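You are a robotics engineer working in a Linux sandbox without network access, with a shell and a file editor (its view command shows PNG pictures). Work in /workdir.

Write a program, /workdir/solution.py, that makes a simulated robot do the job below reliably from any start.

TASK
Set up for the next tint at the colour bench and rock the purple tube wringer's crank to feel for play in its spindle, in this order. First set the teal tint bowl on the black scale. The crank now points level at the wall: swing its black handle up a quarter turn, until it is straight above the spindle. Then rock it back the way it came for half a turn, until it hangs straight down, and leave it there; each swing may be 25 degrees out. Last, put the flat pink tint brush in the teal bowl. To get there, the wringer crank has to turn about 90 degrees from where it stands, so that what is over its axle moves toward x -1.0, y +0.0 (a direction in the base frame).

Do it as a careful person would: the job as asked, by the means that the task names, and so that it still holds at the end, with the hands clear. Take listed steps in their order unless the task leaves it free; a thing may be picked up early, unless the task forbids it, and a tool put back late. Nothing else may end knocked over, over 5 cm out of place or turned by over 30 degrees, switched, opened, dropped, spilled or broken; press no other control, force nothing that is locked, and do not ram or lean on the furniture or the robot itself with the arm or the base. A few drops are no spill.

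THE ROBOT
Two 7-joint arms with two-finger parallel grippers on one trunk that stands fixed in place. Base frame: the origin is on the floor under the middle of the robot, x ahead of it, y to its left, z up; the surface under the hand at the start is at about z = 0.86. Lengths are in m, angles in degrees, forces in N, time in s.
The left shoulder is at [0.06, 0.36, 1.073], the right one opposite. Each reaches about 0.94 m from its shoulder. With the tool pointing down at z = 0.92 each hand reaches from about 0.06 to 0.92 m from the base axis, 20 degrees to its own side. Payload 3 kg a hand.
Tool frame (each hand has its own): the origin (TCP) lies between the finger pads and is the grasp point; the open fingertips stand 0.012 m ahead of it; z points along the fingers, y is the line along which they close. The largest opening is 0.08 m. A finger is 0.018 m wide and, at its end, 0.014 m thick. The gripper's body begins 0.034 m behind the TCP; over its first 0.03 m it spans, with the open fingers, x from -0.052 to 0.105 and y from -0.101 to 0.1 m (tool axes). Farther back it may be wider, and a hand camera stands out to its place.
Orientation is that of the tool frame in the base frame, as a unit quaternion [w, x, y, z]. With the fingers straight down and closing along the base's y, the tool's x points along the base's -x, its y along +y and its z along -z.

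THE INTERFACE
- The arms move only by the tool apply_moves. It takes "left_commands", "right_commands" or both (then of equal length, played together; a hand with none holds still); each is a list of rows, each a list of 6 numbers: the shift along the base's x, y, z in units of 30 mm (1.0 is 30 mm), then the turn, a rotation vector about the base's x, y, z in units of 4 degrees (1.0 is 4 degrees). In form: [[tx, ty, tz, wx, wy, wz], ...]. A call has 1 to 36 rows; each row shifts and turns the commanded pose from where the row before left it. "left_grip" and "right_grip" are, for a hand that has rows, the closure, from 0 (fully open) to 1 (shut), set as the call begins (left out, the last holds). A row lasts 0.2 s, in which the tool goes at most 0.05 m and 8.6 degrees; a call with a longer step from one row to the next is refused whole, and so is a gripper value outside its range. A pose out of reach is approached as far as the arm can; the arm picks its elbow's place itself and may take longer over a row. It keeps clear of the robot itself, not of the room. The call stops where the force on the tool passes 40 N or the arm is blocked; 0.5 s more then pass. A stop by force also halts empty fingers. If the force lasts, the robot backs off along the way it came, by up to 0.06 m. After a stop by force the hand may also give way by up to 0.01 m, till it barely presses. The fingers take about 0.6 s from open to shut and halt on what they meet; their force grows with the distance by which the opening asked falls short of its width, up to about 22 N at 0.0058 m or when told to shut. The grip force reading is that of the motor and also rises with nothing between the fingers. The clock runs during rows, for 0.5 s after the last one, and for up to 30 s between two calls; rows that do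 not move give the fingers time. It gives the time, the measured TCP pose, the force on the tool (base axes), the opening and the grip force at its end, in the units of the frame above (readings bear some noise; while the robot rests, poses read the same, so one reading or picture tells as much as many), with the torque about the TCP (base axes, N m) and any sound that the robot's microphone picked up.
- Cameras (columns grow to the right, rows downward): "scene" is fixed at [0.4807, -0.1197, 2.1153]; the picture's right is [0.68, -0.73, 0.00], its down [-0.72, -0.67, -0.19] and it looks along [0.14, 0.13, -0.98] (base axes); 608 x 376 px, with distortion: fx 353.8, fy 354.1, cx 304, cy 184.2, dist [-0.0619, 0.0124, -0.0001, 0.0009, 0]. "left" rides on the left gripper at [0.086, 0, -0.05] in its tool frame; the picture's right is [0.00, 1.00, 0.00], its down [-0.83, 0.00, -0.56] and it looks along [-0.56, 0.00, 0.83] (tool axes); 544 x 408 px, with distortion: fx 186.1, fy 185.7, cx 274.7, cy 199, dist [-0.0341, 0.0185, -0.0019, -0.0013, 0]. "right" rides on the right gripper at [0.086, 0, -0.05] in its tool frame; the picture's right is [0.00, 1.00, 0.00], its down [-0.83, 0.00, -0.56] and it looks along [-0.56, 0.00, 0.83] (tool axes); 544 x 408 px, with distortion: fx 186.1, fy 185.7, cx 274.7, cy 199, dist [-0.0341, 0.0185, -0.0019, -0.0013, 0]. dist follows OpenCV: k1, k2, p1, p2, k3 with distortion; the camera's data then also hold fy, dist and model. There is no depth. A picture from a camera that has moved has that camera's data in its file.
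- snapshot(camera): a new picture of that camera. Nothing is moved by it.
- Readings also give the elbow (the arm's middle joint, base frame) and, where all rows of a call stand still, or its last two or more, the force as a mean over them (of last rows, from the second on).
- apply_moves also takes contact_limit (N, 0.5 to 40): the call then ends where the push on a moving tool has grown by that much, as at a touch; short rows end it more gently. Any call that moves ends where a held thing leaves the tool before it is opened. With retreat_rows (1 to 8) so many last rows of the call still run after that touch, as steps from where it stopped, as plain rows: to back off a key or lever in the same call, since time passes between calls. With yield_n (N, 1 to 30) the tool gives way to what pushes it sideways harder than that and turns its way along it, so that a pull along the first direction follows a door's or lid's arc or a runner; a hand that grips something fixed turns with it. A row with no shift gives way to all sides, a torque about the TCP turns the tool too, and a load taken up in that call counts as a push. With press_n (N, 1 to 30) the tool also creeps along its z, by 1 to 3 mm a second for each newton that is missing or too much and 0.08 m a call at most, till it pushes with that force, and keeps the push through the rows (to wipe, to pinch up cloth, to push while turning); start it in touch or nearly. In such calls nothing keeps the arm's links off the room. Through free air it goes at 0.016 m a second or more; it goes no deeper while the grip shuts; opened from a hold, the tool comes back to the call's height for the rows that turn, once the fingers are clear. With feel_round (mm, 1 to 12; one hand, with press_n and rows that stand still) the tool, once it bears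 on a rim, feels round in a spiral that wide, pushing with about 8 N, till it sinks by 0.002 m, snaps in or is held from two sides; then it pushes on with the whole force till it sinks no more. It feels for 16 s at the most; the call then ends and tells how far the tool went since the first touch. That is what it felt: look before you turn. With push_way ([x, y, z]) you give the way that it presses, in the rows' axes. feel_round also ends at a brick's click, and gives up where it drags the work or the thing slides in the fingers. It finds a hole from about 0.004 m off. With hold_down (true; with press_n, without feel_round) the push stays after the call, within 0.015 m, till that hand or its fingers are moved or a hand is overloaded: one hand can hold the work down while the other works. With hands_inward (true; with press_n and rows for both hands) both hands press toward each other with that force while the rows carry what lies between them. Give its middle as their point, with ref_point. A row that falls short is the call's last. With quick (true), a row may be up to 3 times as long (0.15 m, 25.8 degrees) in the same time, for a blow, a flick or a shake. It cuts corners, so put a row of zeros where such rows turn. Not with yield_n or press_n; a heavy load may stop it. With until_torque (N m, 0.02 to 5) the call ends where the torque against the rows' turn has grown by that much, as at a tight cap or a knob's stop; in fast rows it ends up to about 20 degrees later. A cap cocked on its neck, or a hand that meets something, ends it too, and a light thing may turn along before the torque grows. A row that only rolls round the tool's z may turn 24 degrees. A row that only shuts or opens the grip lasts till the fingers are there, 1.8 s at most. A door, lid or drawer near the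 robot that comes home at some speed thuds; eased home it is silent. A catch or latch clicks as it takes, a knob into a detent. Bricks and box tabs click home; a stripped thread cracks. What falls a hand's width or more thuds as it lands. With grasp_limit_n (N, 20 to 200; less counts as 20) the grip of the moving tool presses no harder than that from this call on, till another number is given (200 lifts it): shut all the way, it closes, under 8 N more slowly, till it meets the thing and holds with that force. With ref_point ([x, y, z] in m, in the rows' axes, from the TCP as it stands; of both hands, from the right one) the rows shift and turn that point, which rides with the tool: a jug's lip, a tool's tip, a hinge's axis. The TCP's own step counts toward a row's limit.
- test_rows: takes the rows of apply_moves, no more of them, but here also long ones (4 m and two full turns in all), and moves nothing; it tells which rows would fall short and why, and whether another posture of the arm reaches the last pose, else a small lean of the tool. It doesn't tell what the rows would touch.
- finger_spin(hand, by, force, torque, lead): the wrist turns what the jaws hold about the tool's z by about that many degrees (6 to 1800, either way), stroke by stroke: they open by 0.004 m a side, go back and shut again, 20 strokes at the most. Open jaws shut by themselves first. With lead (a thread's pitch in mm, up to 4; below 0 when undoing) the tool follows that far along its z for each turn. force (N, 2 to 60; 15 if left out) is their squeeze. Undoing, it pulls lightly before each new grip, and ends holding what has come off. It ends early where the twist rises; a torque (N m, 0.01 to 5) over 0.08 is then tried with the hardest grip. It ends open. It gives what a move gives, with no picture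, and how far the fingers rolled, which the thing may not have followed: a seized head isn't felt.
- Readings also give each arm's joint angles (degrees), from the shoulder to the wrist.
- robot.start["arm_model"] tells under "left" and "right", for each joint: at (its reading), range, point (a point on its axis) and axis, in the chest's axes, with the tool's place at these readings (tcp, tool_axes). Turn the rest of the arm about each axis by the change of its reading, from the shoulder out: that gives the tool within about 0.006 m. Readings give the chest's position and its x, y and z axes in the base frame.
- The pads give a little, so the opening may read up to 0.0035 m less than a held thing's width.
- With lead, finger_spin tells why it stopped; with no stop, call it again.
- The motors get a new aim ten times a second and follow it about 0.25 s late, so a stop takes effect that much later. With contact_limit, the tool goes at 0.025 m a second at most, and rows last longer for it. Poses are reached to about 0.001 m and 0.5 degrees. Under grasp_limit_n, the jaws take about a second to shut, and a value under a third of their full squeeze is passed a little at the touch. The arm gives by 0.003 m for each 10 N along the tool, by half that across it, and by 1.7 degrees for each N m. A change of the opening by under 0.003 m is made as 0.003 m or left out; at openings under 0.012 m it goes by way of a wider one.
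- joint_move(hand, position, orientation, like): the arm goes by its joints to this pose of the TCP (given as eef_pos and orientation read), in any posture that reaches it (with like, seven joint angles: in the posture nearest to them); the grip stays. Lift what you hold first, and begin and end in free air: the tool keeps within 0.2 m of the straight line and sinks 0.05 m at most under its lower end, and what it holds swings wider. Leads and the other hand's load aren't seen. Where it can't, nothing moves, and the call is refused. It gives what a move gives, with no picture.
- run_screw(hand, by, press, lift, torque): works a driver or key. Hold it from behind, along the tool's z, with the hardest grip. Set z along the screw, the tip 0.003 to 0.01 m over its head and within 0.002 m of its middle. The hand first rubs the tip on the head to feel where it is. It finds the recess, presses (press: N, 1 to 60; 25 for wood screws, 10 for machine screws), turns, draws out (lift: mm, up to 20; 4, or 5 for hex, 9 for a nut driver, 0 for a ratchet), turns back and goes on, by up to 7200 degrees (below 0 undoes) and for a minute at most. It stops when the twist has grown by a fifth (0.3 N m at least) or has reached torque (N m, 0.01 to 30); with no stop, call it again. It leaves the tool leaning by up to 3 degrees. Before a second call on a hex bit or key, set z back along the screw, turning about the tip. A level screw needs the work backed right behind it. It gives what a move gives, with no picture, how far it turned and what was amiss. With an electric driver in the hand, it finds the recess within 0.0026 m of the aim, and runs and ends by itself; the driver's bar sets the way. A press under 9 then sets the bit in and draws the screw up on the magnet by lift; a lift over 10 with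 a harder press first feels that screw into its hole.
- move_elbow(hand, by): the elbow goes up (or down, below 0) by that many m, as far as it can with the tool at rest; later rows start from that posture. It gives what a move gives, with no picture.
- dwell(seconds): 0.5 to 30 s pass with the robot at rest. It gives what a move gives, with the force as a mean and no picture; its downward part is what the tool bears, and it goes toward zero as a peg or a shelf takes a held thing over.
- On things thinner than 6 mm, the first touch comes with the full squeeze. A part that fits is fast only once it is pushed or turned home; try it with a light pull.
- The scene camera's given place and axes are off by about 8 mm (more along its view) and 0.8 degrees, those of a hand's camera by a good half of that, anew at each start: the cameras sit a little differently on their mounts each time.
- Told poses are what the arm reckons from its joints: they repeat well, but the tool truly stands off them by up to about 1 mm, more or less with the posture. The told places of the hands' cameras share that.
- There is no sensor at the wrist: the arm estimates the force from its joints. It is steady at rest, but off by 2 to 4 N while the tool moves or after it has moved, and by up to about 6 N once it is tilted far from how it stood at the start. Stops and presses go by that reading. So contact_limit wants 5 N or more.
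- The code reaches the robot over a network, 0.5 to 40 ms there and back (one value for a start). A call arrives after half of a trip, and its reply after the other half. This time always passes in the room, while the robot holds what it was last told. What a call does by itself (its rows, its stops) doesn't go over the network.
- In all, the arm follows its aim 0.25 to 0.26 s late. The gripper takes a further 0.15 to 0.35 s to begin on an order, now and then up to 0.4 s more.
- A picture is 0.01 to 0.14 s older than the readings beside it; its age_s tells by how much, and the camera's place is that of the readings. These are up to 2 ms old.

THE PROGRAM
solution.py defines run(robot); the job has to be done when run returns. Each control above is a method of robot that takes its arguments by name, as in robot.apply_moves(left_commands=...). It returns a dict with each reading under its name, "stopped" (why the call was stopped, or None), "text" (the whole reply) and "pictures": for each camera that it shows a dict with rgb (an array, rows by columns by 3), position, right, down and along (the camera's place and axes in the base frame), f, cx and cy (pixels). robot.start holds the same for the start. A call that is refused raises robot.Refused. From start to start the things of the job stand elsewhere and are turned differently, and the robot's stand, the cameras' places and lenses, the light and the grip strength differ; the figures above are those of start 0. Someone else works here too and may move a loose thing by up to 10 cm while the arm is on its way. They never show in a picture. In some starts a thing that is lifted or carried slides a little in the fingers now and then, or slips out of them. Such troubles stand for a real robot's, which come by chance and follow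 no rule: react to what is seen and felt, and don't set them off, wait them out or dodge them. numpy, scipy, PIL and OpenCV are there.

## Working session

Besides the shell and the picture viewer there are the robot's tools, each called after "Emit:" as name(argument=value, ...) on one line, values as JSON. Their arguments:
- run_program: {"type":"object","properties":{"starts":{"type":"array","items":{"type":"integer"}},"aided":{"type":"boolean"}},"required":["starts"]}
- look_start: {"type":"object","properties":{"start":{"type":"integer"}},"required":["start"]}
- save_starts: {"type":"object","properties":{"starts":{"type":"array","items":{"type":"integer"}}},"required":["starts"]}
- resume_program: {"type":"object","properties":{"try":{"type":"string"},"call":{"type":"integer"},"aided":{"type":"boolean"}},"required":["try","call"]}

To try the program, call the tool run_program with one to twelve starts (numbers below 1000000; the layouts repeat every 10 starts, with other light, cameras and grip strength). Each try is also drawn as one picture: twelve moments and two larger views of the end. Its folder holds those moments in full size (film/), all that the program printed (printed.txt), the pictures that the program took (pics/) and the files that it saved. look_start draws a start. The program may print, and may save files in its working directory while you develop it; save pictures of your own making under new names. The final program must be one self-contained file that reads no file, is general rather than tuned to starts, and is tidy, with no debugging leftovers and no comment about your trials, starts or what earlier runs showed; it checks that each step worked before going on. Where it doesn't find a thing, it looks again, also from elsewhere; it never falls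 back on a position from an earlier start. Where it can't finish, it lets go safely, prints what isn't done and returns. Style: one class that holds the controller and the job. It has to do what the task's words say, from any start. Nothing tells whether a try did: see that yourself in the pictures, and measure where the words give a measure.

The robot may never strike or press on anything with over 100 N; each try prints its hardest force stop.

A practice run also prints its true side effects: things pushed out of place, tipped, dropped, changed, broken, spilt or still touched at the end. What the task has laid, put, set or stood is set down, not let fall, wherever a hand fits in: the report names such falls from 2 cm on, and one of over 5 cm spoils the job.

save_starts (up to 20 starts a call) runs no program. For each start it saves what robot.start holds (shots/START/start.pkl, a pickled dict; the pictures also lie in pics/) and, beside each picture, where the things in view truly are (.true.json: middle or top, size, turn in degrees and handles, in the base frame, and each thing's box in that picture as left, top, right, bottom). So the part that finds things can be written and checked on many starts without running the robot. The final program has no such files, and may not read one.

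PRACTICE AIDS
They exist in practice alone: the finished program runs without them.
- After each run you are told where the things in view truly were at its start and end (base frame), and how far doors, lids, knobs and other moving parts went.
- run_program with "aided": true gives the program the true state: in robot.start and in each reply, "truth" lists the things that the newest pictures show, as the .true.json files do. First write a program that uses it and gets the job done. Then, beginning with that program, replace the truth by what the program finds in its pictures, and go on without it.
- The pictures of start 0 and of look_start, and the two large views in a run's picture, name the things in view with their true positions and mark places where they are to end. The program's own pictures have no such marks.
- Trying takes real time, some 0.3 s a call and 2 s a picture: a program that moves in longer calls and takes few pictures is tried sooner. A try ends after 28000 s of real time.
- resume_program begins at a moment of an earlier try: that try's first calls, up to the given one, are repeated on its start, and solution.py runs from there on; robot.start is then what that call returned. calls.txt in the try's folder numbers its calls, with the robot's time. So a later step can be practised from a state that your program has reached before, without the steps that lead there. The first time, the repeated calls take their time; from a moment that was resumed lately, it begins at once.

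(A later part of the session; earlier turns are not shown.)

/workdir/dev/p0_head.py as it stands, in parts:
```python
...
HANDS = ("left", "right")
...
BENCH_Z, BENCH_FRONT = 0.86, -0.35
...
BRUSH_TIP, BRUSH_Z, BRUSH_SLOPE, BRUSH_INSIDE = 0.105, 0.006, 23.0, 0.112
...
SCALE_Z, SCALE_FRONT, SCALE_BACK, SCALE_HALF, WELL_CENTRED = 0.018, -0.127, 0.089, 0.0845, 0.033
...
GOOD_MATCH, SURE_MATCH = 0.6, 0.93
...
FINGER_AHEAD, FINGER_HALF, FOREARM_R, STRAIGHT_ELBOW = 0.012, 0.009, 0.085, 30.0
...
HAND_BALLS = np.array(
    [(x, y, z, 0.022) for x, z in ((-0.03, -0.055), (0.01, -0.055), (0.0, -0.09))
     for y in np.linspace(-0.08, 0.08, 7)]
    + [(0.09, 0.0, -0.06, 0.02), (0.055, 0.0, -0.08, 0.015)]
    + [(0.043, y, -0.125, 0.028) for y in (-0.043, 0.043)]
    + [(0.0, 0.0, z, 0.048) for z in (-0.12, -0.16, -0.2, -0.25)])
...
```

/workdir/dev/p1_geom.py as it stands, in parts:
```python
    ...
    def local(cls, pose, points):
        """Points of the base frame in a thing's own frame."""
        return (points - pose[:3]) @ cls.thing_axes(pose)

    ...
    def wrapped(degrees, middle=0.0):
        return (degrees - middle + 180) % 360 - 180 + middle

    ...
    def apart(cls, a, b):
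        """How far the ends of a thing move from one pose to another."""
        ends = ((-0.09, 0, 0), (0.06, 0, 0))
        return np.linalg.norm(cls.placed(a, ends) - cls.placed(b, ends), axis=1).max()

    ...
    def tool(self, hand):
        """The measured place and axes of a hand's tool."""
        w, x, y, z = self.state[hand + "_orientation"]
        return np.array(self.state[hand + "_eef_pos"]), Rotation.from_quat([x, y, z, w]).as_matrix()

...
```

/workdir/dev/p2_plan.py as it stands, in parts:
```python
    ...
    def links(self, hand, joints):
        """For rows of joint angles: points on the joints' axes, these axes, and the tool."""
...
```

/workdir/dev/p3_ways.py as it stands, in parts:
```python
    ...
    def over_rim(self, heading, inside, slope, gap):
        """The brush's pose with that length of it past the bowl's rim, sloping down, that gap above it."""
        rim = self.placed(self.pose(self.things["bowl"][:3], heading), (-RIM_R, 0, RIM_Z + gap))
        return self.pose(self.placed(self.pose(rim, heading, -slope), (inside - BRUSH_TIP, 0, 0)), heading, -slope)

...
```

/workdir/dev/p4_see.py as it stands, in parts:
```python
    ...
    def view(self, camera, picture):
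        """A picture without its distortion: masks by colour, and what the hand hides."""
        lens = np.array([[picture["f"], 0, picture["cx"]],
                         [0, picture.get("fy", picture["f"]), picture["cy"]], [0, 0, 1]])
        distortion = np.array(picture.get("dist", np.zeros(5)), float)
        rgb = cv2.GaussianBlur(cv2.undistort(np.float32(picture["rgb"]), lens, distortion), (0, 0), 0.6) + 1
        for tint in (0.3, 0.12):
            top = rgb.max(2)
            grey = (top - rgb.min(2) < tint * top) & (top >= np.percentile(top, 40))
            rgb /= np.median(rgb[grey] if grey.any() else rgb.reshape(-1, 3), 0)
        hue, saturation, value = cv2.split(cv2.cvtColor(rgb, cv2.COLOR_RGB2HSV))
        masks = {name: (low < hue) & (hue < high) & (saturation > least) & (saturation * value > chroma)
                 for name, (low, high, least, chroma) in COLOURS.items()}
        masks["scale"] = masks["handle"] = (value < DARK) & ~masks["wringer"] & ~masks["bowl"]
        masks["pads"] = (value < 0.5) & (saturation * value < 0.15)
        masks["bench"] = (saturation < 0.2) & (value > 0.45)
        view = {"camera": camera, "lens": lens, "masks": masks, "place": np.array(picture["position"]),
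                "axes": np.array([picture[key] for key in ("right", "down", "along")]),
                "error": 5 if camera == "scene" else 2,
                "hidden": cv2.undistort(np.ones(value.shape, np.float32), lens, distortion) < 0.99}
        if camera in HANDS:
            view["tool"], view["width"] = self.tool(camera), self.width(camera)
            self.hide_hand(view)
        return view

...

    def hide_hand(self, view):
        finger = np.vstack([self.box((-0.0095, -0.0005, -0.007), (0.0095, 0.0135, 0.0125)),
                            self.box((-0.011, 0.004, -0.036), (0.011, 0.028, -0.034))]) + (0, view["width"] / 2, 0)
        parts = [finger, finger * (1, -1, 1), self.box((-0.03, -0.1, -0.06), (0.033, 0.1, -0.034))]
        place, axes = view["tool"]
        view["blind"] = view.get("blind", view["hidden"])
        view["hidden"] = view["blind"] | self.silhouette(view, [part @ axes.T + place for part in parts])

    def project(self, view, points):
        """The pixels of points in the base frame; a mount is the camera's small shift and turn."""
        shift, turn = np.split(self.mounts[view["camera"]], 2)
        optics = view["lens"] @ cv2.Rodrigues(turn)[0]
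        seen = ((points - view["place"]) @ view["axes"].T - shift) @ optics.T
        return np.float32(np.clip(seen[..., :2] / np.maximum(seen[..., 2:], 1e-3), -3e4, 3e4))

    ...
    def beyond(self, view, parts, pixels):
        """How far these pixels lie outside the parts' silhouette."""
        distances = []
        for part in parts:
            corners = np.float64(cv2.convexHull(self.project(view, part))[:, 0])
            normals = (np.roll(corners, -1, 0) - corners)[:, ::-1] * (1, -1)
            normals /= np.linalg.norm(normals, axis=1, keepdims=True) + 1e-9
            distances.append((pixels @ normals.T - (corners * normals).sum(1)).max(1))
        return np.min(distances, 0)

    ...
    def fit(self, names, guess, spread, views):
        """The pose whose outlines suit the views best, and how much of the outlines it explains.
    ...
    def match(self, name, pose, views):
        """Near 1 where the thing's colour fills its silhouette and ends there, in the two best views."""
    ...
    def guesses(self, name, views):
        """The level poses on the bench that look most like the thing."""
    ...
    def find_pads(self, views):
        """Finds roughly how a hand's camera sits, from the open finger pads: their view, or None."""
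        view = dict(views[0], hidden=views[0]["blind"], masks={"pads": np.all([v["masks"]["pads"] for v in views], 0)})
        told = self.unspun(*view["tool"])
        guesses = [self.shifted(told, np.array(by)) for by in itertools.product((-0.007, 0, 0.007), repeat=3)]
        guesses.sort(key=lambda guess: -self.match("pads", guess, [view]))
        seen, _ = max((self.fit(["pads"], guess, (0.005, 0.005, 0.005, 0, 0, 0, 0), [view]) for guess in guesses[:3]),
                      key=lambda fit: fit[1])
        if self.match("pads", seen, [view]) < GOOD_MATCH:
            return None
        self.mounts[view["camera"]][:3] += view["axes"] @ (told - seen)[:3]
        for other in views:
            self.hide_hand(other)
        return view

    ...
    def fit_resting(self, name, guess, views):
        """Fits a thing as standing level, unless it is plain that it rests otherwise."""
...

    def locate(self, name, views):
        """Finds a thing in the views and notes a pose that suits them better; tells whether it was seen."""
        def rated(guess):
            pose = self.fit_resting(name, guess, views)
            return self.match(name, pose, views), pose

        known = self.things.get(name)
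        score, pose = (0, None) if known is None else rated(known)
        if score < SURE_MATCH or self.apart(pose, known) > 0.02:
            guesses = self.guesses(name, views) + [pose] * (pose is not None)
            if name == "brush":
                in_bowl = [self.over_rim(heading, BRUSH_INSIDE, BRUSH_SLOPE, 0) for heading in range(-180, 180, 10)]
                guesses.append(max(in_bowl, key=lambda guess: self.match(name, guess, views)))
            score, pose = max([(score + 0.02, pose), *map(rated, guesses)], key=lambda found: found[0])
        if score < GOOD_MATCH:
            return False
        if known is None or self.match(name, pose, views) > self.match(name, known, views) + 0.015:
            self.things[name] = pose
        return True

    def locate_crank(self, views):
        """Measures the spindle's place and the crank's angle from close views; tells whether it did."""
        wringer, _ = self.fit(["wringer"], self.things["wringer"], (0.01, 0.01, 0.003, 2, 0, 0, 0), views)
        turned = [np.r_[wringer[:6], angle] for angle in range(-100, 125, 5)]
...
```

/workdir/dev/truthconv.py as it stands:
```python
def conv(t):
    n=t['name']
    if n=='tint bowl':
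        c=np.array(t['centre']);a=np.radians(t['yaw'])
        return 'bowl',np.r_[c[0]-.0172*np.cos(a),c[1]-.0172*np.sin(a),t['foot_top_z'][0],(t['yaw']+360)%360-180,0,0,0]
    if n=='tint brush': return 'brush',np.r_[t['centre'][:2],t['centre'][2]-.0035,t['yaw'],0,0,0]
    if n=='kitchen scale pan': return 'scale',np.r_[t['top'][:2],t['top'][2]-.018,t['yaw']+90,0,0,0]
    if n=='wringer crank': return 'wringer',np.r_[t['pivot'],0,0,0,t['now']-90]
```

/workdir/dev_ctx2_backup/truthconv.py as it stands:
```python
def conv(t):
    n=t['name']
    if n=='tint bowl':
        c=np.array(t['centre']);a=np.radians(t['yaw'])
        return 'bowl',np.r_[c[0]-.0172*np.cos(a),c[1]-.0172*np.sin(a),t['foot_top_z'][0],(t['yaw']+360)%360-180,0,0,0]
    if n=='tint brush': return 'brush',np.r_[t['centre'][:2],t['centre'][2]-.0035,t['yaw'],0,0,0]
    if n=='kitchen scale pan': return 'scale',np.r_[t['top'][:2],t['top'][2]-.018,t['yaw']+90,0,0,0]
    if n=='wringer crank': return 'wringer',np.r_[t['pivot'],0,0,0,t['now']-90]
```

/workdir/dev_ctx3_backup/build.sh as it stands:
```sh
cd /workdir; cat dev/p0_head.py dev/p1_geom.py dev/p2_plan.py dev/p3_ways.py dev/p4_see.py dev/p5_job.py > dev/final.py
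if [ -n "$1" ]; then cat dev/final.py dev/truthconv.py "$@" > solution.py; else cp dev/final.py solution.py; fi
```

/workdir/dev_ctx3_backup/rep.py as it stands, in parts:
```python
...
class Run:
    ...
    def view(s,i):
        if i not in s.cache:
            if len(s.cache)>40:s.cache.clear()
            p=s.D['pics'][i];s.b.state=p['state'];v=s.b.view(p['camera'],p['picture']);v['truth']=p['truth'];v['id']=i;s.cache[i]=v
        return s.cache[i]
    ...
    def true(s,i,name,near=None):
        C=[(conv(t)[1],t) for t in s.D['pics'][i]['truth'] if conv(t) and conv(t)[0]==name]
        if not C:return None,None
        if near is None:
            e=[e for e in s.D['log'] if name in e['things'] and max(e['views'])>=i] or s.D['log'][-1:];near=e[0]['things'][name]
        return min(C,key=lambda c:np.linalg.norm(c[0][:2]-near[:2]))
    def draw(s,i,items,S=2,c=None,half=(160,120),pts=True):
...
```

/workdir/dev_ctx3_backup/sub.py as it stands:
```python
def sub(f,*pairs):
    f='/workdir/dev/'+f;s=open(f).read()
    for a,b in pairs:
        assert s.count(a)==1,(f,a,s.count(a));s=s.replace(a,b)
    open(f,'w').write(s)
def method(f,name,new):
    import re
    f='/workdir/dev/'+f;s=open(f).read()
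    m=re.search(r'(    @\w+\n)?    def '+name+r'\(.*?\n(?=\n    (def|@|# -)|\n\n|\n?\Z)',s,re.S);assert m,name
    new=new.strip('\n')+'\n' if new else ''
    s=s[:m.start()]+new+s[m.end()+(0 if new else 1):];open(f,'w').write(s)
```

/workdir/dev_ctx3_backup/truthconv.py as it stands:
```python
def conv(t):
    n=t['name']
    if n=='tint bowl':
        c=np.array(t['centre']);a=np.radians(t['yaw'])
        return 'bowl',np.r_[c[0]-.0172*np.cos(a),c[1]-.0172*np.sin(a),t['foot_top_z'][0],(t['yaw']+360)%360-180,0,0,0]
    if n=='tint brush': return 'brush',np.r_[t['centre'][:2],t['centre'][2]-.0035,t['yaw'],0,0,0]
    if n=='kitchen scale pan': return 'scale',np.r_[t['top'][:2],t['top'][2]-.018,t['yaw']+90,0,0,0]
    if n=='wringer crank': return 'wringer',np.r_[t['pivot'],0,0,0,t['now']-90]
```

View /workdir/runs/012_start30/film.png

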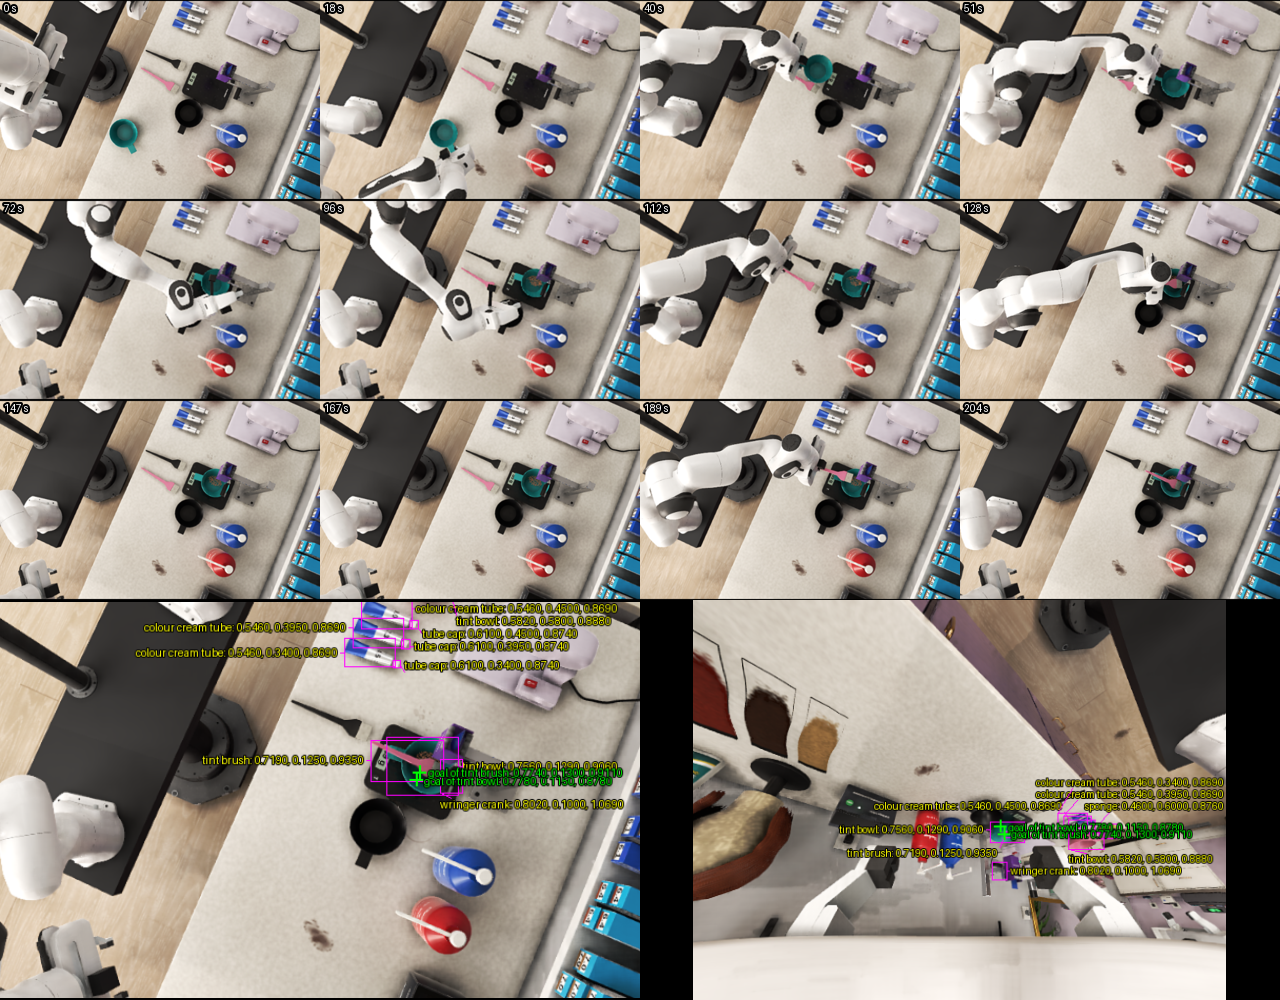

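```bash
cd /workdir; cat > /tmp/a.py <<'E'
exec(open('/workdir/dev/rep.py').read())
rows=[]
r=Run('012_start30');b=r.b
for k in (41,44):
    e=[e for e in r.D['log'] if e['kind']=='locate' and e['name']=='bowl' and e['views'][0]==k][0]
    b.things=copy.deepcopy(e['things']);V=[r.view(i) for i in e['views']]
    T=r.true(k+2,'bowl')[0]
    f=lambda p:(np.r_[(p-T)[:3]*1e3,b.wrapped((p-T)[3]),p[4:6]],[round(float(b.match('bowl',p,[v])),2) for v in V])
    print(k,'true',f(T),'known',f(b.things['bowl']),'refit',f(b.fit_resting('bowl',b.things['bowl'],V)))
    for g in b.guesses('bowl',V):print('   guess',f(g),f(b.fit_resting('bowl',g,V)))
    b.locate('bowl',V)
    rows.append(np.hstack([r.draw(i,[('bowl',T,(0,255,0)),('bowl',b.things['bowl'],(255,0,255))],S=3,half=(87,73)) for i in e['views']]))
cv2.imwrite('/tmp/v.png',np.vstack(rows))
E
python3 /tmp/a.py
```

```text
41 true (array([0., 0., 0., 0., 0., 0.]), [0.98, 0.0, 0.32]) known (array([ 1.5, -0.6, -2. , -0.8,  0. ,  0. ]), [0.98, 0.0, 0.32]) refit (array([ 0.4,  0.3,  0. , -0.3,  0. ,  0. ]), [0.98, 0.0, 0.32])
   guess (array([ -22.1,    1.5,  -18. , -175. ,    0. ,    0. ]), [0.77, 0.0, 0.57]) (array([-30.1, -10.4,  -8.2, 178.4,  11.1,  11.4]), [0.85, 0.0, 0.64])
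   guess (array([ 25.9, -22.5, -18. , -65. ,   0. ,   0. ]), [0.91, 0.0, 0.75]) (array([  0.7,  -0.5,   0. , -70.5,   0. ,   0. ]), [0.88, 0.0, 0.57])
   guess (array([-626.1,  241.5,  -18. ,   85. ,    0. ,    0. ]), [0.0, 0.0, 0.0]) (array([-626.1,  241.5,  -18. ,   85. ,    0. ,    0. ]), [0.0, 0.0, 0.0])
44 true (array([0., 0., 0., 0., 0., 0.]), [1.0, 0.98, 0.97]) known (array([-30.1, -10.4,  -8.2, 178.4,  11.1,  11.4]), [0.87, 0.76, 0.93]) refit (array([ -4. ,   0.5,   0. , 177. ,   0. ,   0. ]), [0.69, 0.83, 0.74])
   guess (array([ -18.1,   -2.5,  -18. , -175. ,    0. ,    0. ]), [0.83, 0.85, 0.95]) (array([  -3.7,    0.4,    0. , -179.3,    0. ,    0. ]), [0.68, 0.84, 0.74])
   guess (array([181.9, 565.5, -18. , 175. ,   0. ,   0. ]), [0.0, 0.0, 0.0]) (array([181.9, 565.5, -18. , 175. ,   0. ,   0. ]), [0.0, 0.0, 0.0])
   guess (array([-626.1,  241.5,  -18. ,   85. ,    0. ,    0. ]), [0.0, 0.0, 0.0]) (array([-626.1,  241.5,  -18. ,   85. ,    0. ,    0. ]), [0.0, 0.0, 0.0])
```

View /tmp/v.png

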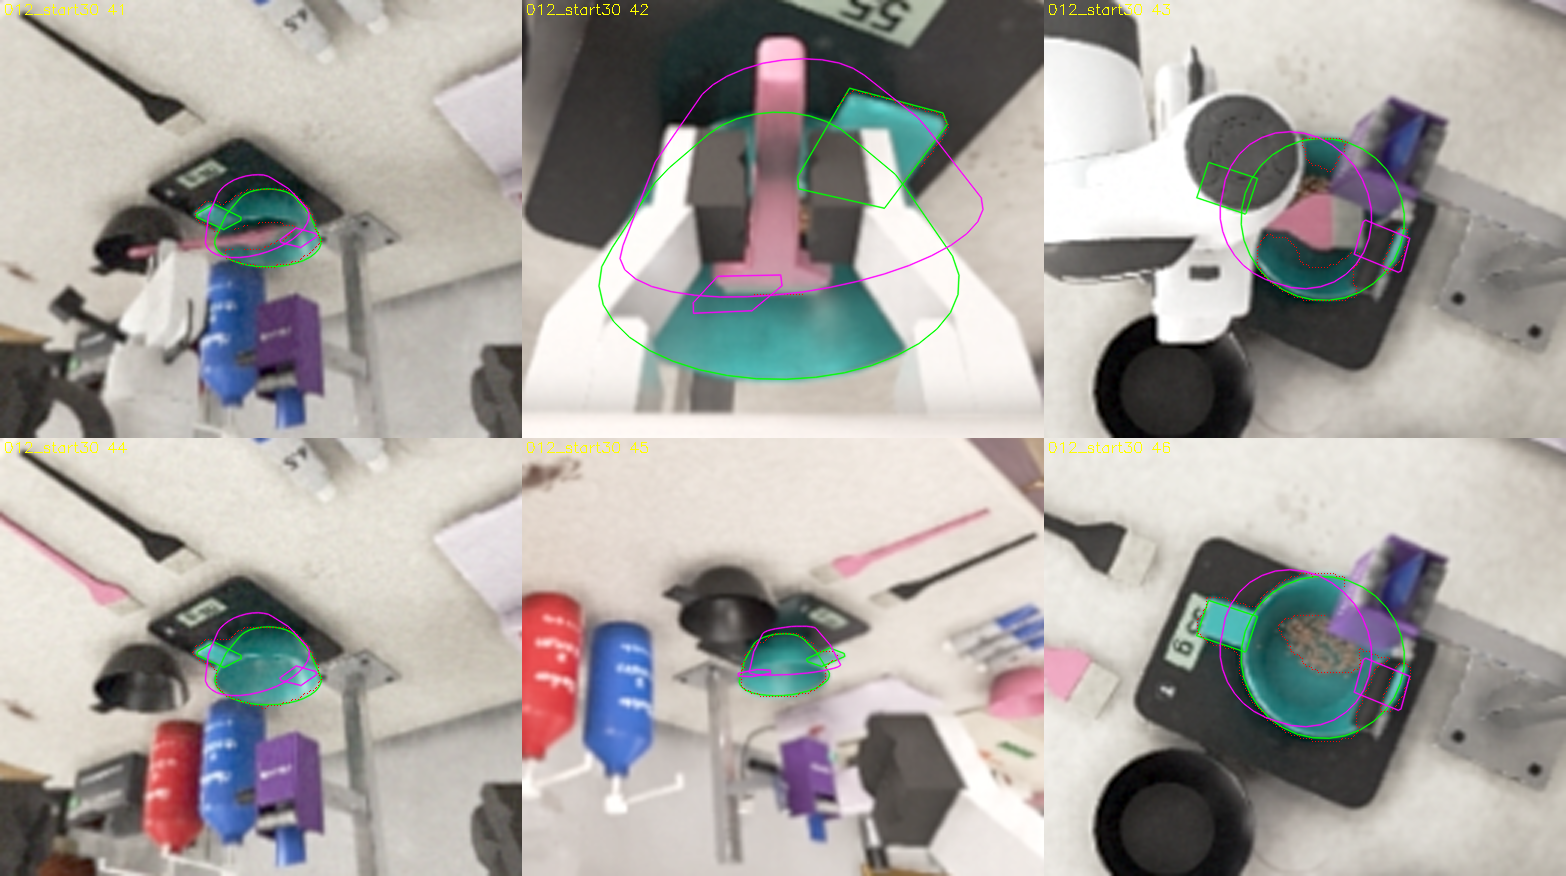

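```bash
cd /workdir; python3 - <<'E'
import sys;sys.path.insert(0,'/workdir/dev')
from sub import *
sub('p4_see.py',('''        if camera in HANDS:
            view["tool"]''','''        for hand in set(HANDS) - {camera}:
            view["hidden"] |= self.arm_shape(view, hand)
        if camera in HANDS:
            view["tool"]'''),
('''    def hide_hand(self, view):
''','''    def arm_shape(self, view, hand):
        """Where a hand's body and its arm show to another camera."""
        place, axes = self.tool(hand)
        joints = self.links(hand, np.array([self.state[hand + "_joint angles"]]))[0][0]
        arm = np.vstack([np.linspace(joints[k], joints[k + 1], 8) for k in (2, 3, 4)])
        centres = np.vstack([HAND_BALLS[:, :3] @ axes.T + place, arm])
        radii = np.r_[HAND_BALLS[:, 3], np.full(len(arm), 0.8 * FOREARM_R)]
        depths = (centres - view["place"]) @ view["axes"][2]
        drawn = np.zeros(view["hidden"].shape, np.uint8)
        for (x, y), radius, depth in zip(self.project(view, centres), radii, depths):
            if depth > 0.15:
                cv2.circle(drawn, (int(x), int(y)), int(view["lens"][0, 0] * radius / depth) + 2, 1, -1)
        return drawn > 0

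    def hide_hand(self, view):
'''))
method('p4_see.py','fit_resting','''    def fit_level(self, name, guess, views):
        """Fits the bowl or the brush as lying level, on the scale or on the bench."""
        x, y, _ = self.local(self.things["scale"], guess[:3])
        on_scale = SCALE_FRONT < x < SCALE_BACK and abs(y) < SCALE_HALF
        level = self.pose((*guess[:2], BENCH_Z + SCALE_Z * on_scale), guess[3])
        return self.fit([name], level, (0.02, 0.02, 0, 15, 0, 0, 0), views)

    def fit_resting(self, name, guess, views):
        """Fits a thing as standing level, unless it is plain that it rests otherwise."""
        if name in ("wringer", "scale"):
            return self.fit([name], guess, (0.02, 0.02, 0, 1 if name == "wringer" else 15, 0, 0, 0), views)[0]
        level, explained = self.fit_level(name, guess, views)
        spread = (0.012, 0.012, 0.012, 10, 10, 10 * (name == "bowl"), 0)
        leaning, more = self.fit([name], guess if guess[4] else level, spread, views)
        propped = leaning[2] > BENCH_Z + 0.003 and self.apart(leaning, level) > 0.008
        return leaning if propped and more > 1.25 * explained else level
''')
method('p4_see.py','locate','''    def locate(self, name, views):
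        """Finds a thing in the views and notes a pose that suits them better; tells whether it was seen."""
        def score(pose):
            return self.match(name, pose, views)

        known = self.things.get(name)
        poses = [] if known is None else [self.fit_resting(name, known, views)]
        if not poses or score(poses[0]) < SURE_MATCH or self.apart(poses[0], known) > 0.02:
            guesses, headings = poses + self.guesses(name, views), range(-180, 180, 10)
            if name == "brush":
                guesses.append(max((self.over_rim(heading, BRUSH_INSIDE, BRUSH_SLOPE, 0) for heading in headings),
                                   key=score))
            elif name == "bowl":
                places = [self.fit_level(name, guess, views)[0][:3] for guess in guesses if score(guess) > 0.2]
                guesses += [max((self.pose(place, heading) for heading in headings), key=score) for place in places]
            poses += [self.fit_resting(name, guess, views) for guess in guesses]
        pose = max(poses, key=score, default=None)
        if pose is None or score(pose) < GOOD_MATCH:
            return False
        if known is None or score(pose) > score(known) + 0.015:
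            self.things[name] = pose
        return True
''')
E
sh dev/build.sh dev/log.py; cat > /tmp/a.py <<'E'
exec(open('/workdir/dev/rep.py').read())
rows=[]
for d,ids in (('012_start30',(41,43,13,0)),('012_start34',(15,16,41,42))):
    r=Run(d);row=[]
    for i in ids:
        v=r.view(i);p=r.D['pics'][i]['picture'];im=cv2.undistort(p['rgb'],v['lens'],np.array(p['dist']))[...,::-1].copy()
        im[v['hidden']]=im[v['hidden']]*(.5,.5,1);row.append(cv2.resize(im,(480,330)))
    rows.append(np.hstack(row))
cv2.imwrite('/tmp/v.png',np.vstack(rows))
E
python3 /tmp/a.py;  time python3 dev/t_loc.py '012_start3[04]'
```

```text
012_start30 39 15
012_start34 bowl [37, 38, 39] True 0.9 [   2.9   -6.6    0.  -116.5    0.     0.     0. ] 0
012_start34 26 9
real	0m24.655s
user	0m24.933s
sys	0m0.305s
```

View /tmp/v.png

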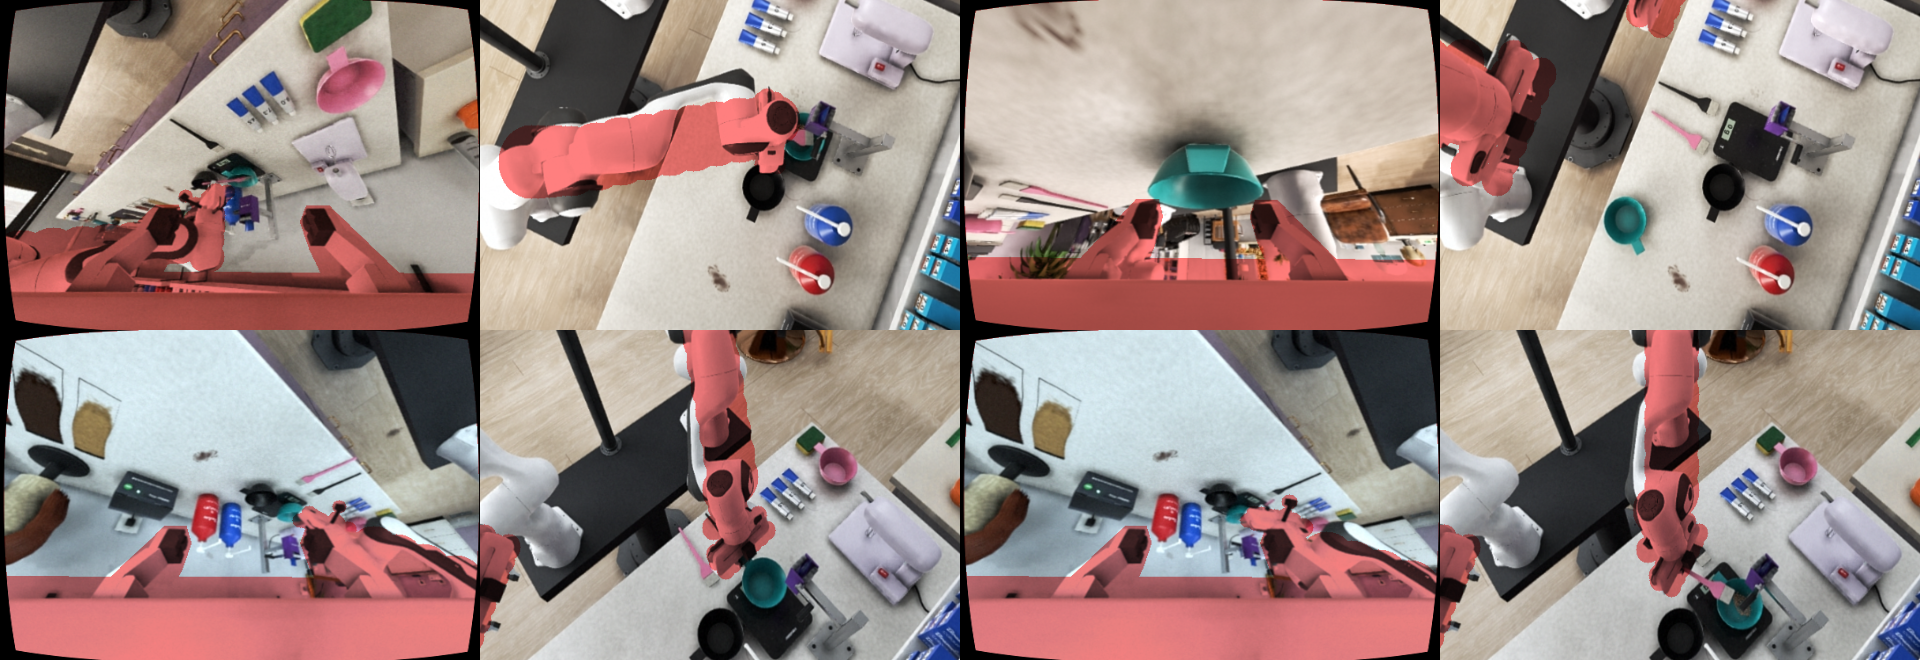

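```bash
cd /workdir; python3 - <<'E'
import sys;sys.path.insert(0,'/workdir/dev')
from sub import *
sub('p4_see.py',('''        view = dict(views[0], hidden=views[0]["blind"], masks={"pads": np.all([v["masks"]["pads"] for v in views], 0)})
''','''        pads = np.all([view["masks"]["pads"] for view in views], 0)
        view = dict(views[0], hidden=np.zeros_like(pads), masks={"pads": pads})
'''),
('''        view["blind"] = view.get("blind", view["hidden"])
''',''),
('''                "hidden": cv2.undistort(np.ones(value.shape, np.float32), lens, distortion) < 0.99}
        for hand in set(HANDS) - {camera}:
            view["hidden"] |= self.arm_shape(view, hand)
''','''                "blind": cv2.undistort(np.ones(value.shape, np.float32), lens, distortion) < 0.99}
        for hand in set(HANDS) - {camera}:
            view["blind"] |= self.arm_shape(view, hand)
        view["hidden"] = view["blind"]
'''),
('''        drawn = np.zeros(view["hidden"].shape, np.uint8)
        for (x, y)''','''        drawn = np.zeros(view["blind"].shape, np.uint8)
        for (x, y)'''),
('''        drawn = np.zeros(view["hidden"].shape, np.uint8)
        for part''','''        drawn = np.zeros(view["blind"].shape, np.uint8)
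        for part'''))
E
sh dev/build.sh dev/log.py; cat dev/t_survey.py; (python3 dev/t_loc.py '012_*' > /tmp/l1.txt &  python3 dev/t_loc.py '011_*' 43 > /tmp/l2.txt; wait); cat /tmp/l1.txt /tmp/l2.txt
```

```text
import sys,time,pickle,numpy as np
sys.path.insert(0,'dev')
from vis import truth,mont
exec(''.join(open(f'dev/{n}.py').read() for n in ('p0_head','p1_geom','p4_see')))
exec(open('dev/truthconv.py').read())
class R: pass
np.set_printoptions(precision=1,suppress=True,linewidth=160)
ims=[]
for s in range(20):
    r=R();r.start=pickle.load(open(f'shots/{s}/start.pkl','rb'));b=TintBench(r);t0=time.time()
    V={c:b.view(c,p) for c,p in r.start['pictures'].items()}
    for h in HANDS:b.calibrate([V[h]])
    T=dict(c for c in map(conv,truth(s).values()) if c)
    o=f'{s:2d} {b.mounts["left"]*1e3}{b.mounts["right"]*1e3}'
    views=list(V.values())
    for n in('wringer','scale','bowl','brush'):
        F=[b.fit([n],g,(.03,.03,0,3 if n=='wringer' else 20,0,0,0),views) for g in b.guesses(n,views)]
        M=[b.match(n,p,views) for p in F]
        p=F[np.argmax(M)];b.things[n]=p
        e=p-T[n];o+=f' | {n[:2]} {e[0]*1e3:3.0f} {e[1]*1e3:3.0f} {b.wrapped(e[3]):3.0f} '+','.join(f'{m:.2f}' for m in M)
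    b.map_clutter([V[h] for h in HANDS])
    ims.append(np.uint8(np.dstack([255*(d>0) for d in b.clutter.values()]))[::-1,::-1])
    print(o,round(time.time()-t0,1))
mont(ims,'pics/t.png',5,1)
012_start30 39 15
012_start31 24 8
012_start32 bowl [43, 44, 45] True 0.88 [-3.9 -4.9  0.  47.7  0.   0.   0. ] 0
012_start32 26 9
012_start33 22 7
012_start34 bowl [37, 38, 39] True 0.9 [   2.9   -6.6    0.  -116.5    0.     0.     0. ] 0
012_start34 26 9
012_start35 brush [41, 42, 43] False 0.51 [ -4.5   0.1  -1.7  -0.7 -23.    0.    0. ] 29
012_start35 22 9
012_start36 22 9
012_start37 bowl [38, 39, 40] True 0.95 [-1.3 -0.9  0.  42.8  0.   0.   0. ] 0
012_start37 22 8
012_start38 scale [14, 15, 16] True no truth
012_start38 bowl [38, 39, 40] True 0.92 [-0.5  0.   0.   7.4  0.   0.   0. ] 0
012_start38 22 8
012_start39 25 7
011_start20 22 8
011_start21 22 8
011_start22 22 9
011_start23 22 7
011_start24 22 9
011_start25 22 8
011_start26 bowl [35, 36, 37] True 0.93 [ 0.4 -0.4  0.   7.5  0.   0.   0. ] 0
011_start26 22 8
011_start27 bowl [38, 39, 40] True 0.93 [  -3.6    0.3    0.  -127.3    0.     0.     0. ] 0
011_start27 23 9
011_start28 21 8
011_start29 22 7
```

```bash
cd /workdir; python3 dev/t_hold2.py '012_*' | sed 's/np.float64//g' | cut -c1-170
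```

```text
012_start30 bowl 14 change [0. 0. 0.] pitch 0.0 true 0 centre err [ 1.2 -1.9 -1. ] m [0.99, 0.98, 1.0]
012_start30 bowl 17 change [0. 0. 0.] pitch 0.0 true 0 centre err [1.9 0.6 1. ] m [0.99, 0.82, 1.0]
012_start30 bowl 20 change [0. 0. 0.] pitch 0.0 true 0 centre err [ 2.7 -1.   0. ] m [1.0, 0.93, 0.97]
012_start30 brush 35 change [0. 0. 0.] pitch 5.0 true 4 centre err [-1.1 -0.7  0. ] m [0.94, 0.94, 1.0]
012_start30 brush 38 change [0. 0. 0.] pitch 0.0 true 0 centre err [-0.8 -0.9  1. ] m [0.97, 0.94, 1.0]
012_start30 brush 41 change [0. 0. 0.] pitch -20.0 true 20 centre err [-1.3 -0.1  1.1] m [0.92, 0.91, 1.0]
012_start30 brush 59 change [0. 0. 0.] pitch 5.0 true 5 centre err [-0.8 -0.7  0. ] m [1.0, 0.95, 1.0]
012_start30 brush 62 change [0. 0. 0.] pitch 0.0 true 0 centre err [-0.3 -1.7  1. ] m [1.0, 0.85, 1.0]
012_start30 brush 65 change [0. 0. 0.] pitch -20.0 true 20 centre err [-1.2 -0.9  1.1] m [0.82, 0.88, 1.0]
012_start31 bowl 14 change [-1.7  4.6  2.6] pitch -2.6 true 4 centre err [ 1.7  0.9 -2.7] m [0.99, 1.0, 1.0]
012_start31 bowl 17 change [0. 0. 0.] pitch 0.0 true 2 centre err [ 1.3  0.8 -3. ] m [1.0, 0.68, 1.0]
012_start31 bowl 20 change [0. 0. 0.] pitch 0.0 true 1 centre err [ 1.6  1.  -3. ] m [1.0, 0.75, 0.99]
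012_start31 brush 35 change [0. 0. 0.] pitch 5.0 true 2 centre err [-0.8 -0.8  3. ] m [0.98, 0.81, 1.0]
012_start31 brush 38 change [0. 0. 0.] pitch 0.0 true 2 centre err [ 0.1 -0.4  3. ] m [0.99, 0.8, 1.0]
012_start31 brush 41 change [0. 0. 0.] pitch -20.0 true 23 centre err [ 0.5 -0.1  3.1] m [0.81, 0.66, 1.0]
012_start32 bowl 11 change [0. 0. 0.] pitch 0.0 true 1 centre err [ 0.8 -0.9  0. ] m [1.0, 1.0, 1.0]
012_start32 bowl 14 change [0. 0. 0.] pitch 0.0 true 1 centre err [ 0.8 -0.4  1. ] m [1.0, 0.98, 1.0]
012_start32 bowl 17 change [0. 0. 0.] pitch 0.0 true 0 centre err [ 0.3 -0.3  0. ] m [0.99, 0.88, 0.77]
012_start32 brush 37 change [0. 0. 0.] pitch 5.0 true 5 centre err [-0.2  0.1  0. ] m [0.91, 0.96, 1.0]
012_start32 brush 40 change [0. 0. 0.] pitch 0.0 true 0 centre err [ 0.5 -1.7 -1. ] m [0.91, 0.84, 1.0]
012_start32 brush 43 change [0. 0. 0.] pitch -20.0 true 20 centre err [-0.8 -1.1  1.1] m [0.89, 0.0, 0.0]
012_start33 bowl 11 change [0. 0. 0.] pitch 0.0 true 0 centre err [-0.1 -0.5  1. ] m [1.0, 0.9, 1.0]
012_start33 bowl 14 change [0. 0. 0.] pitch 0.0 true 0 centre err [-0.5 -0.5  1. ] m [1.0, 0.63, 1.0]
012_start33 bowl 17 change [0. 0. 0.] pitch 0.0 true 0 centre err [ 0.4 -0.1  1. ] m [1.0, 0.56, 0.86]
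012_start33 brush 32 change [0. 0. 0.] pitch 5.0 true 5 centre err [-2.3 -0.7  0. ] m [0.99, 0.92, 1.0]
012_start33 brush 35 change [0. 0. 0.] pitch 0.0 true 0 centre err [-1.6  0.2  1. ] m [1.0, 0.69, 1.0]
012_start33 brush 38 change [0. 0. 0.] pitch -20.0 true 21 centre err [-1.4 -0.1  1.1] m [0.84, 0.88, 0.0]
012_start34 bowl 11 change [0. 0. 0.] pitch 0.0 true 0 centre err [-0.  -0.5  1. ] m [0.92, 1.0, 1.0]
012_start34 bowl 14 change [-2.3 -1.8  6.6] pitch -6.6 true 6 centre err [ 4.4 -0.4 -6.4] m [0.85, 1.0, 1.0]
012_start34 bowl 17 change [0. 0. 0.] pitch 0.0 true 0 centre err [ 5.  -0.2 -4. ] m [0.93, 1.0, 0.97]
012_start34 brush 37 change [0. 0. 0.] pitch 5.0 true 5 centre err [-0.2 -0.2  0. ] m [0.96, 0.0, 0.99]
012_start34 brush 40 change [0. 0. 0.] pitch 0.0 true 0 centre err [-0.3  0.3  0. ] m [0.86, 0.0, 1.0]
012_start34 brush 43 change [0. 0. 0.] pitch -20.0 true 20 centre err [ 0.2  0.8 -0.9] m [0.87, 0.48, 1.0]
012_start35 bowl 11 change [0. 0. 0.] pitch 0.0 true 0 centre err [0.5 0.5 0. ] m [1.0, 0.94, 1.0]
012_start35 bowl 14 change [0. 0. 0.] pitch 0.0 true 0 centre err [-0.5  0.8  0. ] m [0.99, 0.96, 1.0]
012_start35 bowl 17 change [0. 0. 0.] pitch 0.0 true 0 centre err [ 0.5 -0.1  1. ] m [1.0, 0.94, 0.85]
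012_start35 brush 32 change [0. 0. 0.] pitch 5.0 true 5 centre err [ 1.4 -0.8  0. ] m [1.0, 0.82, 1.0]
012_start35 brush 35 change [0. 0. 0.] pitch 0.0 true 0 centre err [ 0.1 -0.3  1. ] m [0.88, 0.55, 1.0]
012_start35 brush 38 change [0. 0. 0.] pitch -20.0 true 20 centre err [1.3 0.  0.1] m [0.78, 0.73, 0.96]
012_start36 bowl 11 change [0. 0. 0.] pitch 0.0 true 0 centre err [ 1.5 -1.   1. ] m [1.0, 0.93, 1.0]
012_start36 bowl 14 change [0. 0. 0.] pitch 0.0 true 0 centre err [ 2.5 -0.3  0. ] m [0.98, 0.95, 1.0]
012_start36 bowl 17 change [0. 0. 0.] pitch 0.0 true 0 centre err [ 1.5 -1.2  1. ] m [0.0, 0.9, 0.76]
012_start36 brush 32 change [0. 0. 0.] pitch 5.0 true 5 centre err [0.4 0.  1. ] m [1.0, 0.88, 1.0]
012_start36 brush 35 change [0. 0. 0.] pitch 0.0 true 0 centre err [0.1 0.4 0. ] m [0.69, 0.89, 1.0]
012_start36 brush 38 change [0. 0. 0.] pitch -20.0 true 20 centre err [ 0.3 -0.6  0.1] m [0.62, 0.88, 1.0]
012_start37 bowl 11 change [0. 0. 0.] pitch 0.0 true 0 centre err [ 4.6 -0.1 -2. ] m [1.0, 0.7, 1.0]
012_start37 bowl 14 change [0. 0. 0.] pitch 0.0 true 0 centre err [ 4.6 -1.7  0. ] m [0.92, 0.72, 1.0]
012_start37 bowl 17 change [0. 0. 0.] pitch 0.0 true 0 centre err [ 5.3 -1.1  0. ] m [0.93, 0.64, 0.93]
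012_start37 brush 32 change [-0.5  2.1  6.4] pitch -1.4 true 2 centre err [-1.4 -1.1  1.1] m [0.97, 0.92, 1.0]
012_start37 brush 35 change [0. 0. 0.] pitch 0.0 true 1 centre err [-2.1  1.   1. ] m [0.61, 0.96, 1.0]
012_start37 brush 38 change [0. 0. 0.] pitch -20.0 true 21 centre err [-2.5  0.1  1.1] m [0.95, 0.0, 0.0]
012_start38 bowl 11 change [-2.2  1.9  2.5] pitch -2.5 true 2 centre err [ 2.3  0.  -2. ] m [1.0, 1.0, 1.0]
012_start38 bowl 14 change [0. 0. 0.] pitch 0.0 true 1 centre err [ 1.3 -0.6 -1. ] m [1.0, 1.0, 1.0]
012_start38 bowl 17 change [0. 0. 0.] pitch 0.0 true 1 centre err [ 2.3 -0.3 -1. ] m [0.99, 1.0, 0.93]
012_start38 brush 32 change [0. 0. 0.] pitch 5.0 true 5 centre err [-0.8  0.1  0. ] m [0.91, 0.94, 1.0]
012_start38 brush 35 change [0. 0. 0.] pitch 0.0 true 0 centre err [-1.1 -1.4  0. ] m [0.93, 0.99, 1.0]
012_start38 brush 38 change [0. 0. 0.] pitch -20.0 true 20 centre err [-0.8 -0.1  0.1] m [0.9, 0.25, 0.84]
012_start39 bowl 16 change [0. 0. 0.] pitch 0.0 true 0 centre err [0.3 0.5 0. ] m [0.99, 0.99, 1.0]
012_start39 bowl 19 change [0. 0. 0.] pitch 0.0 true 0 centre err [0.3 0.1 0. ] m [1.0, 0.98, 1.0]
012_start39 bowl 22 change [0. 0. 0.] pitch 0.0 true 0 centre err [0.3 0.9 0. ] m [1.0, 0.99, 0.82]
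012_start39 brush 37 change [0. 0. 0.] pitch 5.0 true 3 centre err [ 1.5 -0.9  3. ] m [0.75, 0.89, 1.0]
012_start39 brush 40 change [0. 0. 0.] pitch 0.0 true 2 centre err [ 3.2 -0.1  3. ] m [0.74, 0.98, 1.0]
012_start39 brush 43 change [0. 0. 0.] pitch -20.0 true 23 centre err [ 3.4 -0.3  3.1] m [0.54, 0.67, 0.0]
```

```bash
cd /workdir; grep 'locate brush' runs/01[12]_*/log.txt | grep -E 'tilt (2|3)[0-9]' | cut -c1-150; cat > /tmp/a.py <<'E'
exec(open('/workdir/dev/rep.py').read())
rows=[]
r=Run('012_start35');b=r.b
for k in (41,):
    e=[e for e in r.D['log'] if e['kind']=='locate' and e['name']=='brush' and e['views'][0]==k][0]
    b.things=copy.deepcopy(e['things']);V=[r.view(i) for i in e['views']]
    f=lambda p:(np.r_[p[:3]*1e3,p[3:6]],[round(float(b.match('brush',p,[v])),2) for v in V])
    p=b.fit_resting('brush',b.things['brush'],V)
    print(k,'known',f(b.things['brush']),'refit',f(p))
    rows.append(np.hstack([r.draw(i,[('brush',b.things['brush'],(0,255,0)),('brush',p,(255,0,255))],S=3,half=(87,73)) for i in e['views']]))
    row=[]
    for i in e['views']:
        v=r.view(i);p=r.D['pics'][i]['picture'];im=cv2.undistort(p['rgb'],v['lens'],np.array(p['dist']))[...,::-1].copy()
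        im[v['hidden']]=im[v['hidden']]*(.5,.5,1);im[v['masks']['brush']]=(0,255,255);row.append(cv2.resize(im,(522,380)))
    rows.append(np.hstack(row))
cv2.imwrite('/tmp/v.png',np.vstack(rows))
E
python3 /tmp/a.py
```

```text
runs/011_start20/log.txt: 134.9 locate brush ['l41', 'r42', 's43'] True 0.77 err [ -2.2  -1.1   5.3   0.  -25.3   0.    0. ] tilt 29 now None
runs/011_start21/log.txt: 135.1 locate brush ['l41', 'r42', 's43'] True 0.93 err [ -0.8  -2.7   0.7  -0.2 -28.4   0.    0. ] tilt 29 now None
runs/011_start23/log.txt: 158.9 locate brush ['l46', 'r47', 's48'] True 0.93 err [ -3.7  -3.4   0.   -0.2 -28.6   0.    0. ] tilt 29 now None
runs/011_start24/log.txt: 214.2 locate brush ['l63', 'r64', 's65'] True 0.91 err [ -3.1  -1.9   4.2   0.5 -25.6   0.    0. ] tilt 29 now None
runs/011_start25/log.txt: 133.3 locate brush ['l41', 'r42', 's43'] True 0.64 err [ -3.7  -2.9   3.4  -0.1 -26.9   0.    0. ] tilt 29 now None
runs/011_start27/log.txt: 433.0 locate brush ['l102', 'r103', 's104'] True 0.64 err [ -1.9  -3.2   1.4  -0.9 -27.6   0.    0. ] tilt 29 now None
runs/011_start28/log.txt: 148.3 locate brush ['l44', 'r45', 's46'] True 0.84 err [ -2.   -0.6   5.1   0.  -27.    0.    0. ] tilt 29 now None
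runs/011_start29/log.txt: 136.3 locate brush ['l41', 'r42', 's43'] True 0.96 err [ -1.2  -0.6   0.5  -0.6 -29.5   0.    0. ] tilt 29 now None
runs/012_start30/log.txt: 204.1 locate brush ['l68', 'r69', 's70'] True 0.68 err [ -2.    2.4   1.3   0.2 -27.    0.    0. ] tilt 29 now None
runs/012_start31/log.txt: 139.8 locate brush ['l44', 'r45', 's46'] True 0.94 err [ -2.6  -1.8  -0.8   0.4 -29.4   0.    0. ] tilt 29 now None
runs/012_start32/log.txt: 155.7 locate brush ['l46', 'r47', 's48'] True 0.66 err [ -0.6  -3.6   1.1  -0.7 -28.2   0.    0. ] tilt 29 now None
runs/012_start33/log.txt: 132.2 locate brush ['l41', 'r42', 's43'] True 0.9 err [  0.6  -2.7  -0.1  -0.3 -28.5   0.    0. ] tilt 29 now None
runs/012_start34/log.txt: 155.8 locate brush ['l46', 'r47', 's48'] True 0.94 err [ -1.8  -3.6   1.7   0.7 -28.7   0.    0. ] tilt 29 now None
runs/012_start35/log.txt: 129.5 locate brush ['l41', 'r42', 's43'] True 0.59 err [ -0.4   0.4   3.    0.4 -27.6   0.    0. ] tilt 29 now None
runs/012_start36/log.txt: 132.8 locate brush ['l41', 'r42', 's43'] True 0.91 err [ -5.6   1.2   3.9  -0.7 -28.7   0.    0. ] tilt 29 now None
runs/012_start37/log.txt: 148.5 locate brush ['l41', 'r42', 's43'] True 0.64 err [ -2.3  -1.9   4.4  -0.1 -26.6   0.    0. ] tilt 29 now None
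runs/012_start38/log.txt: 141.6 locate brush ['l41', 'r42', 's43'] True 0.71 err [ -2.9   0.3   0.9  -0.6 -30.8   0.    0. ] tilt 29 now None
runs/012_start39/log.txt: 157.1 locate brush ['l46', 'r47', 's48'] True 0.91 err [ -1.9  -0.9  -0.8   0.2 -29.5   0.    0. ] tilt 29 now None
41 known (array([719.5,  92.1, 929.8,   0.3, -23. ,   0. ]), [0.07, 0.1, 0.91]) refit (array([723.6,  92.4, 934.5,   1.4, -27.6,   0. ]), [0.27, 0.29, 0.9])
```

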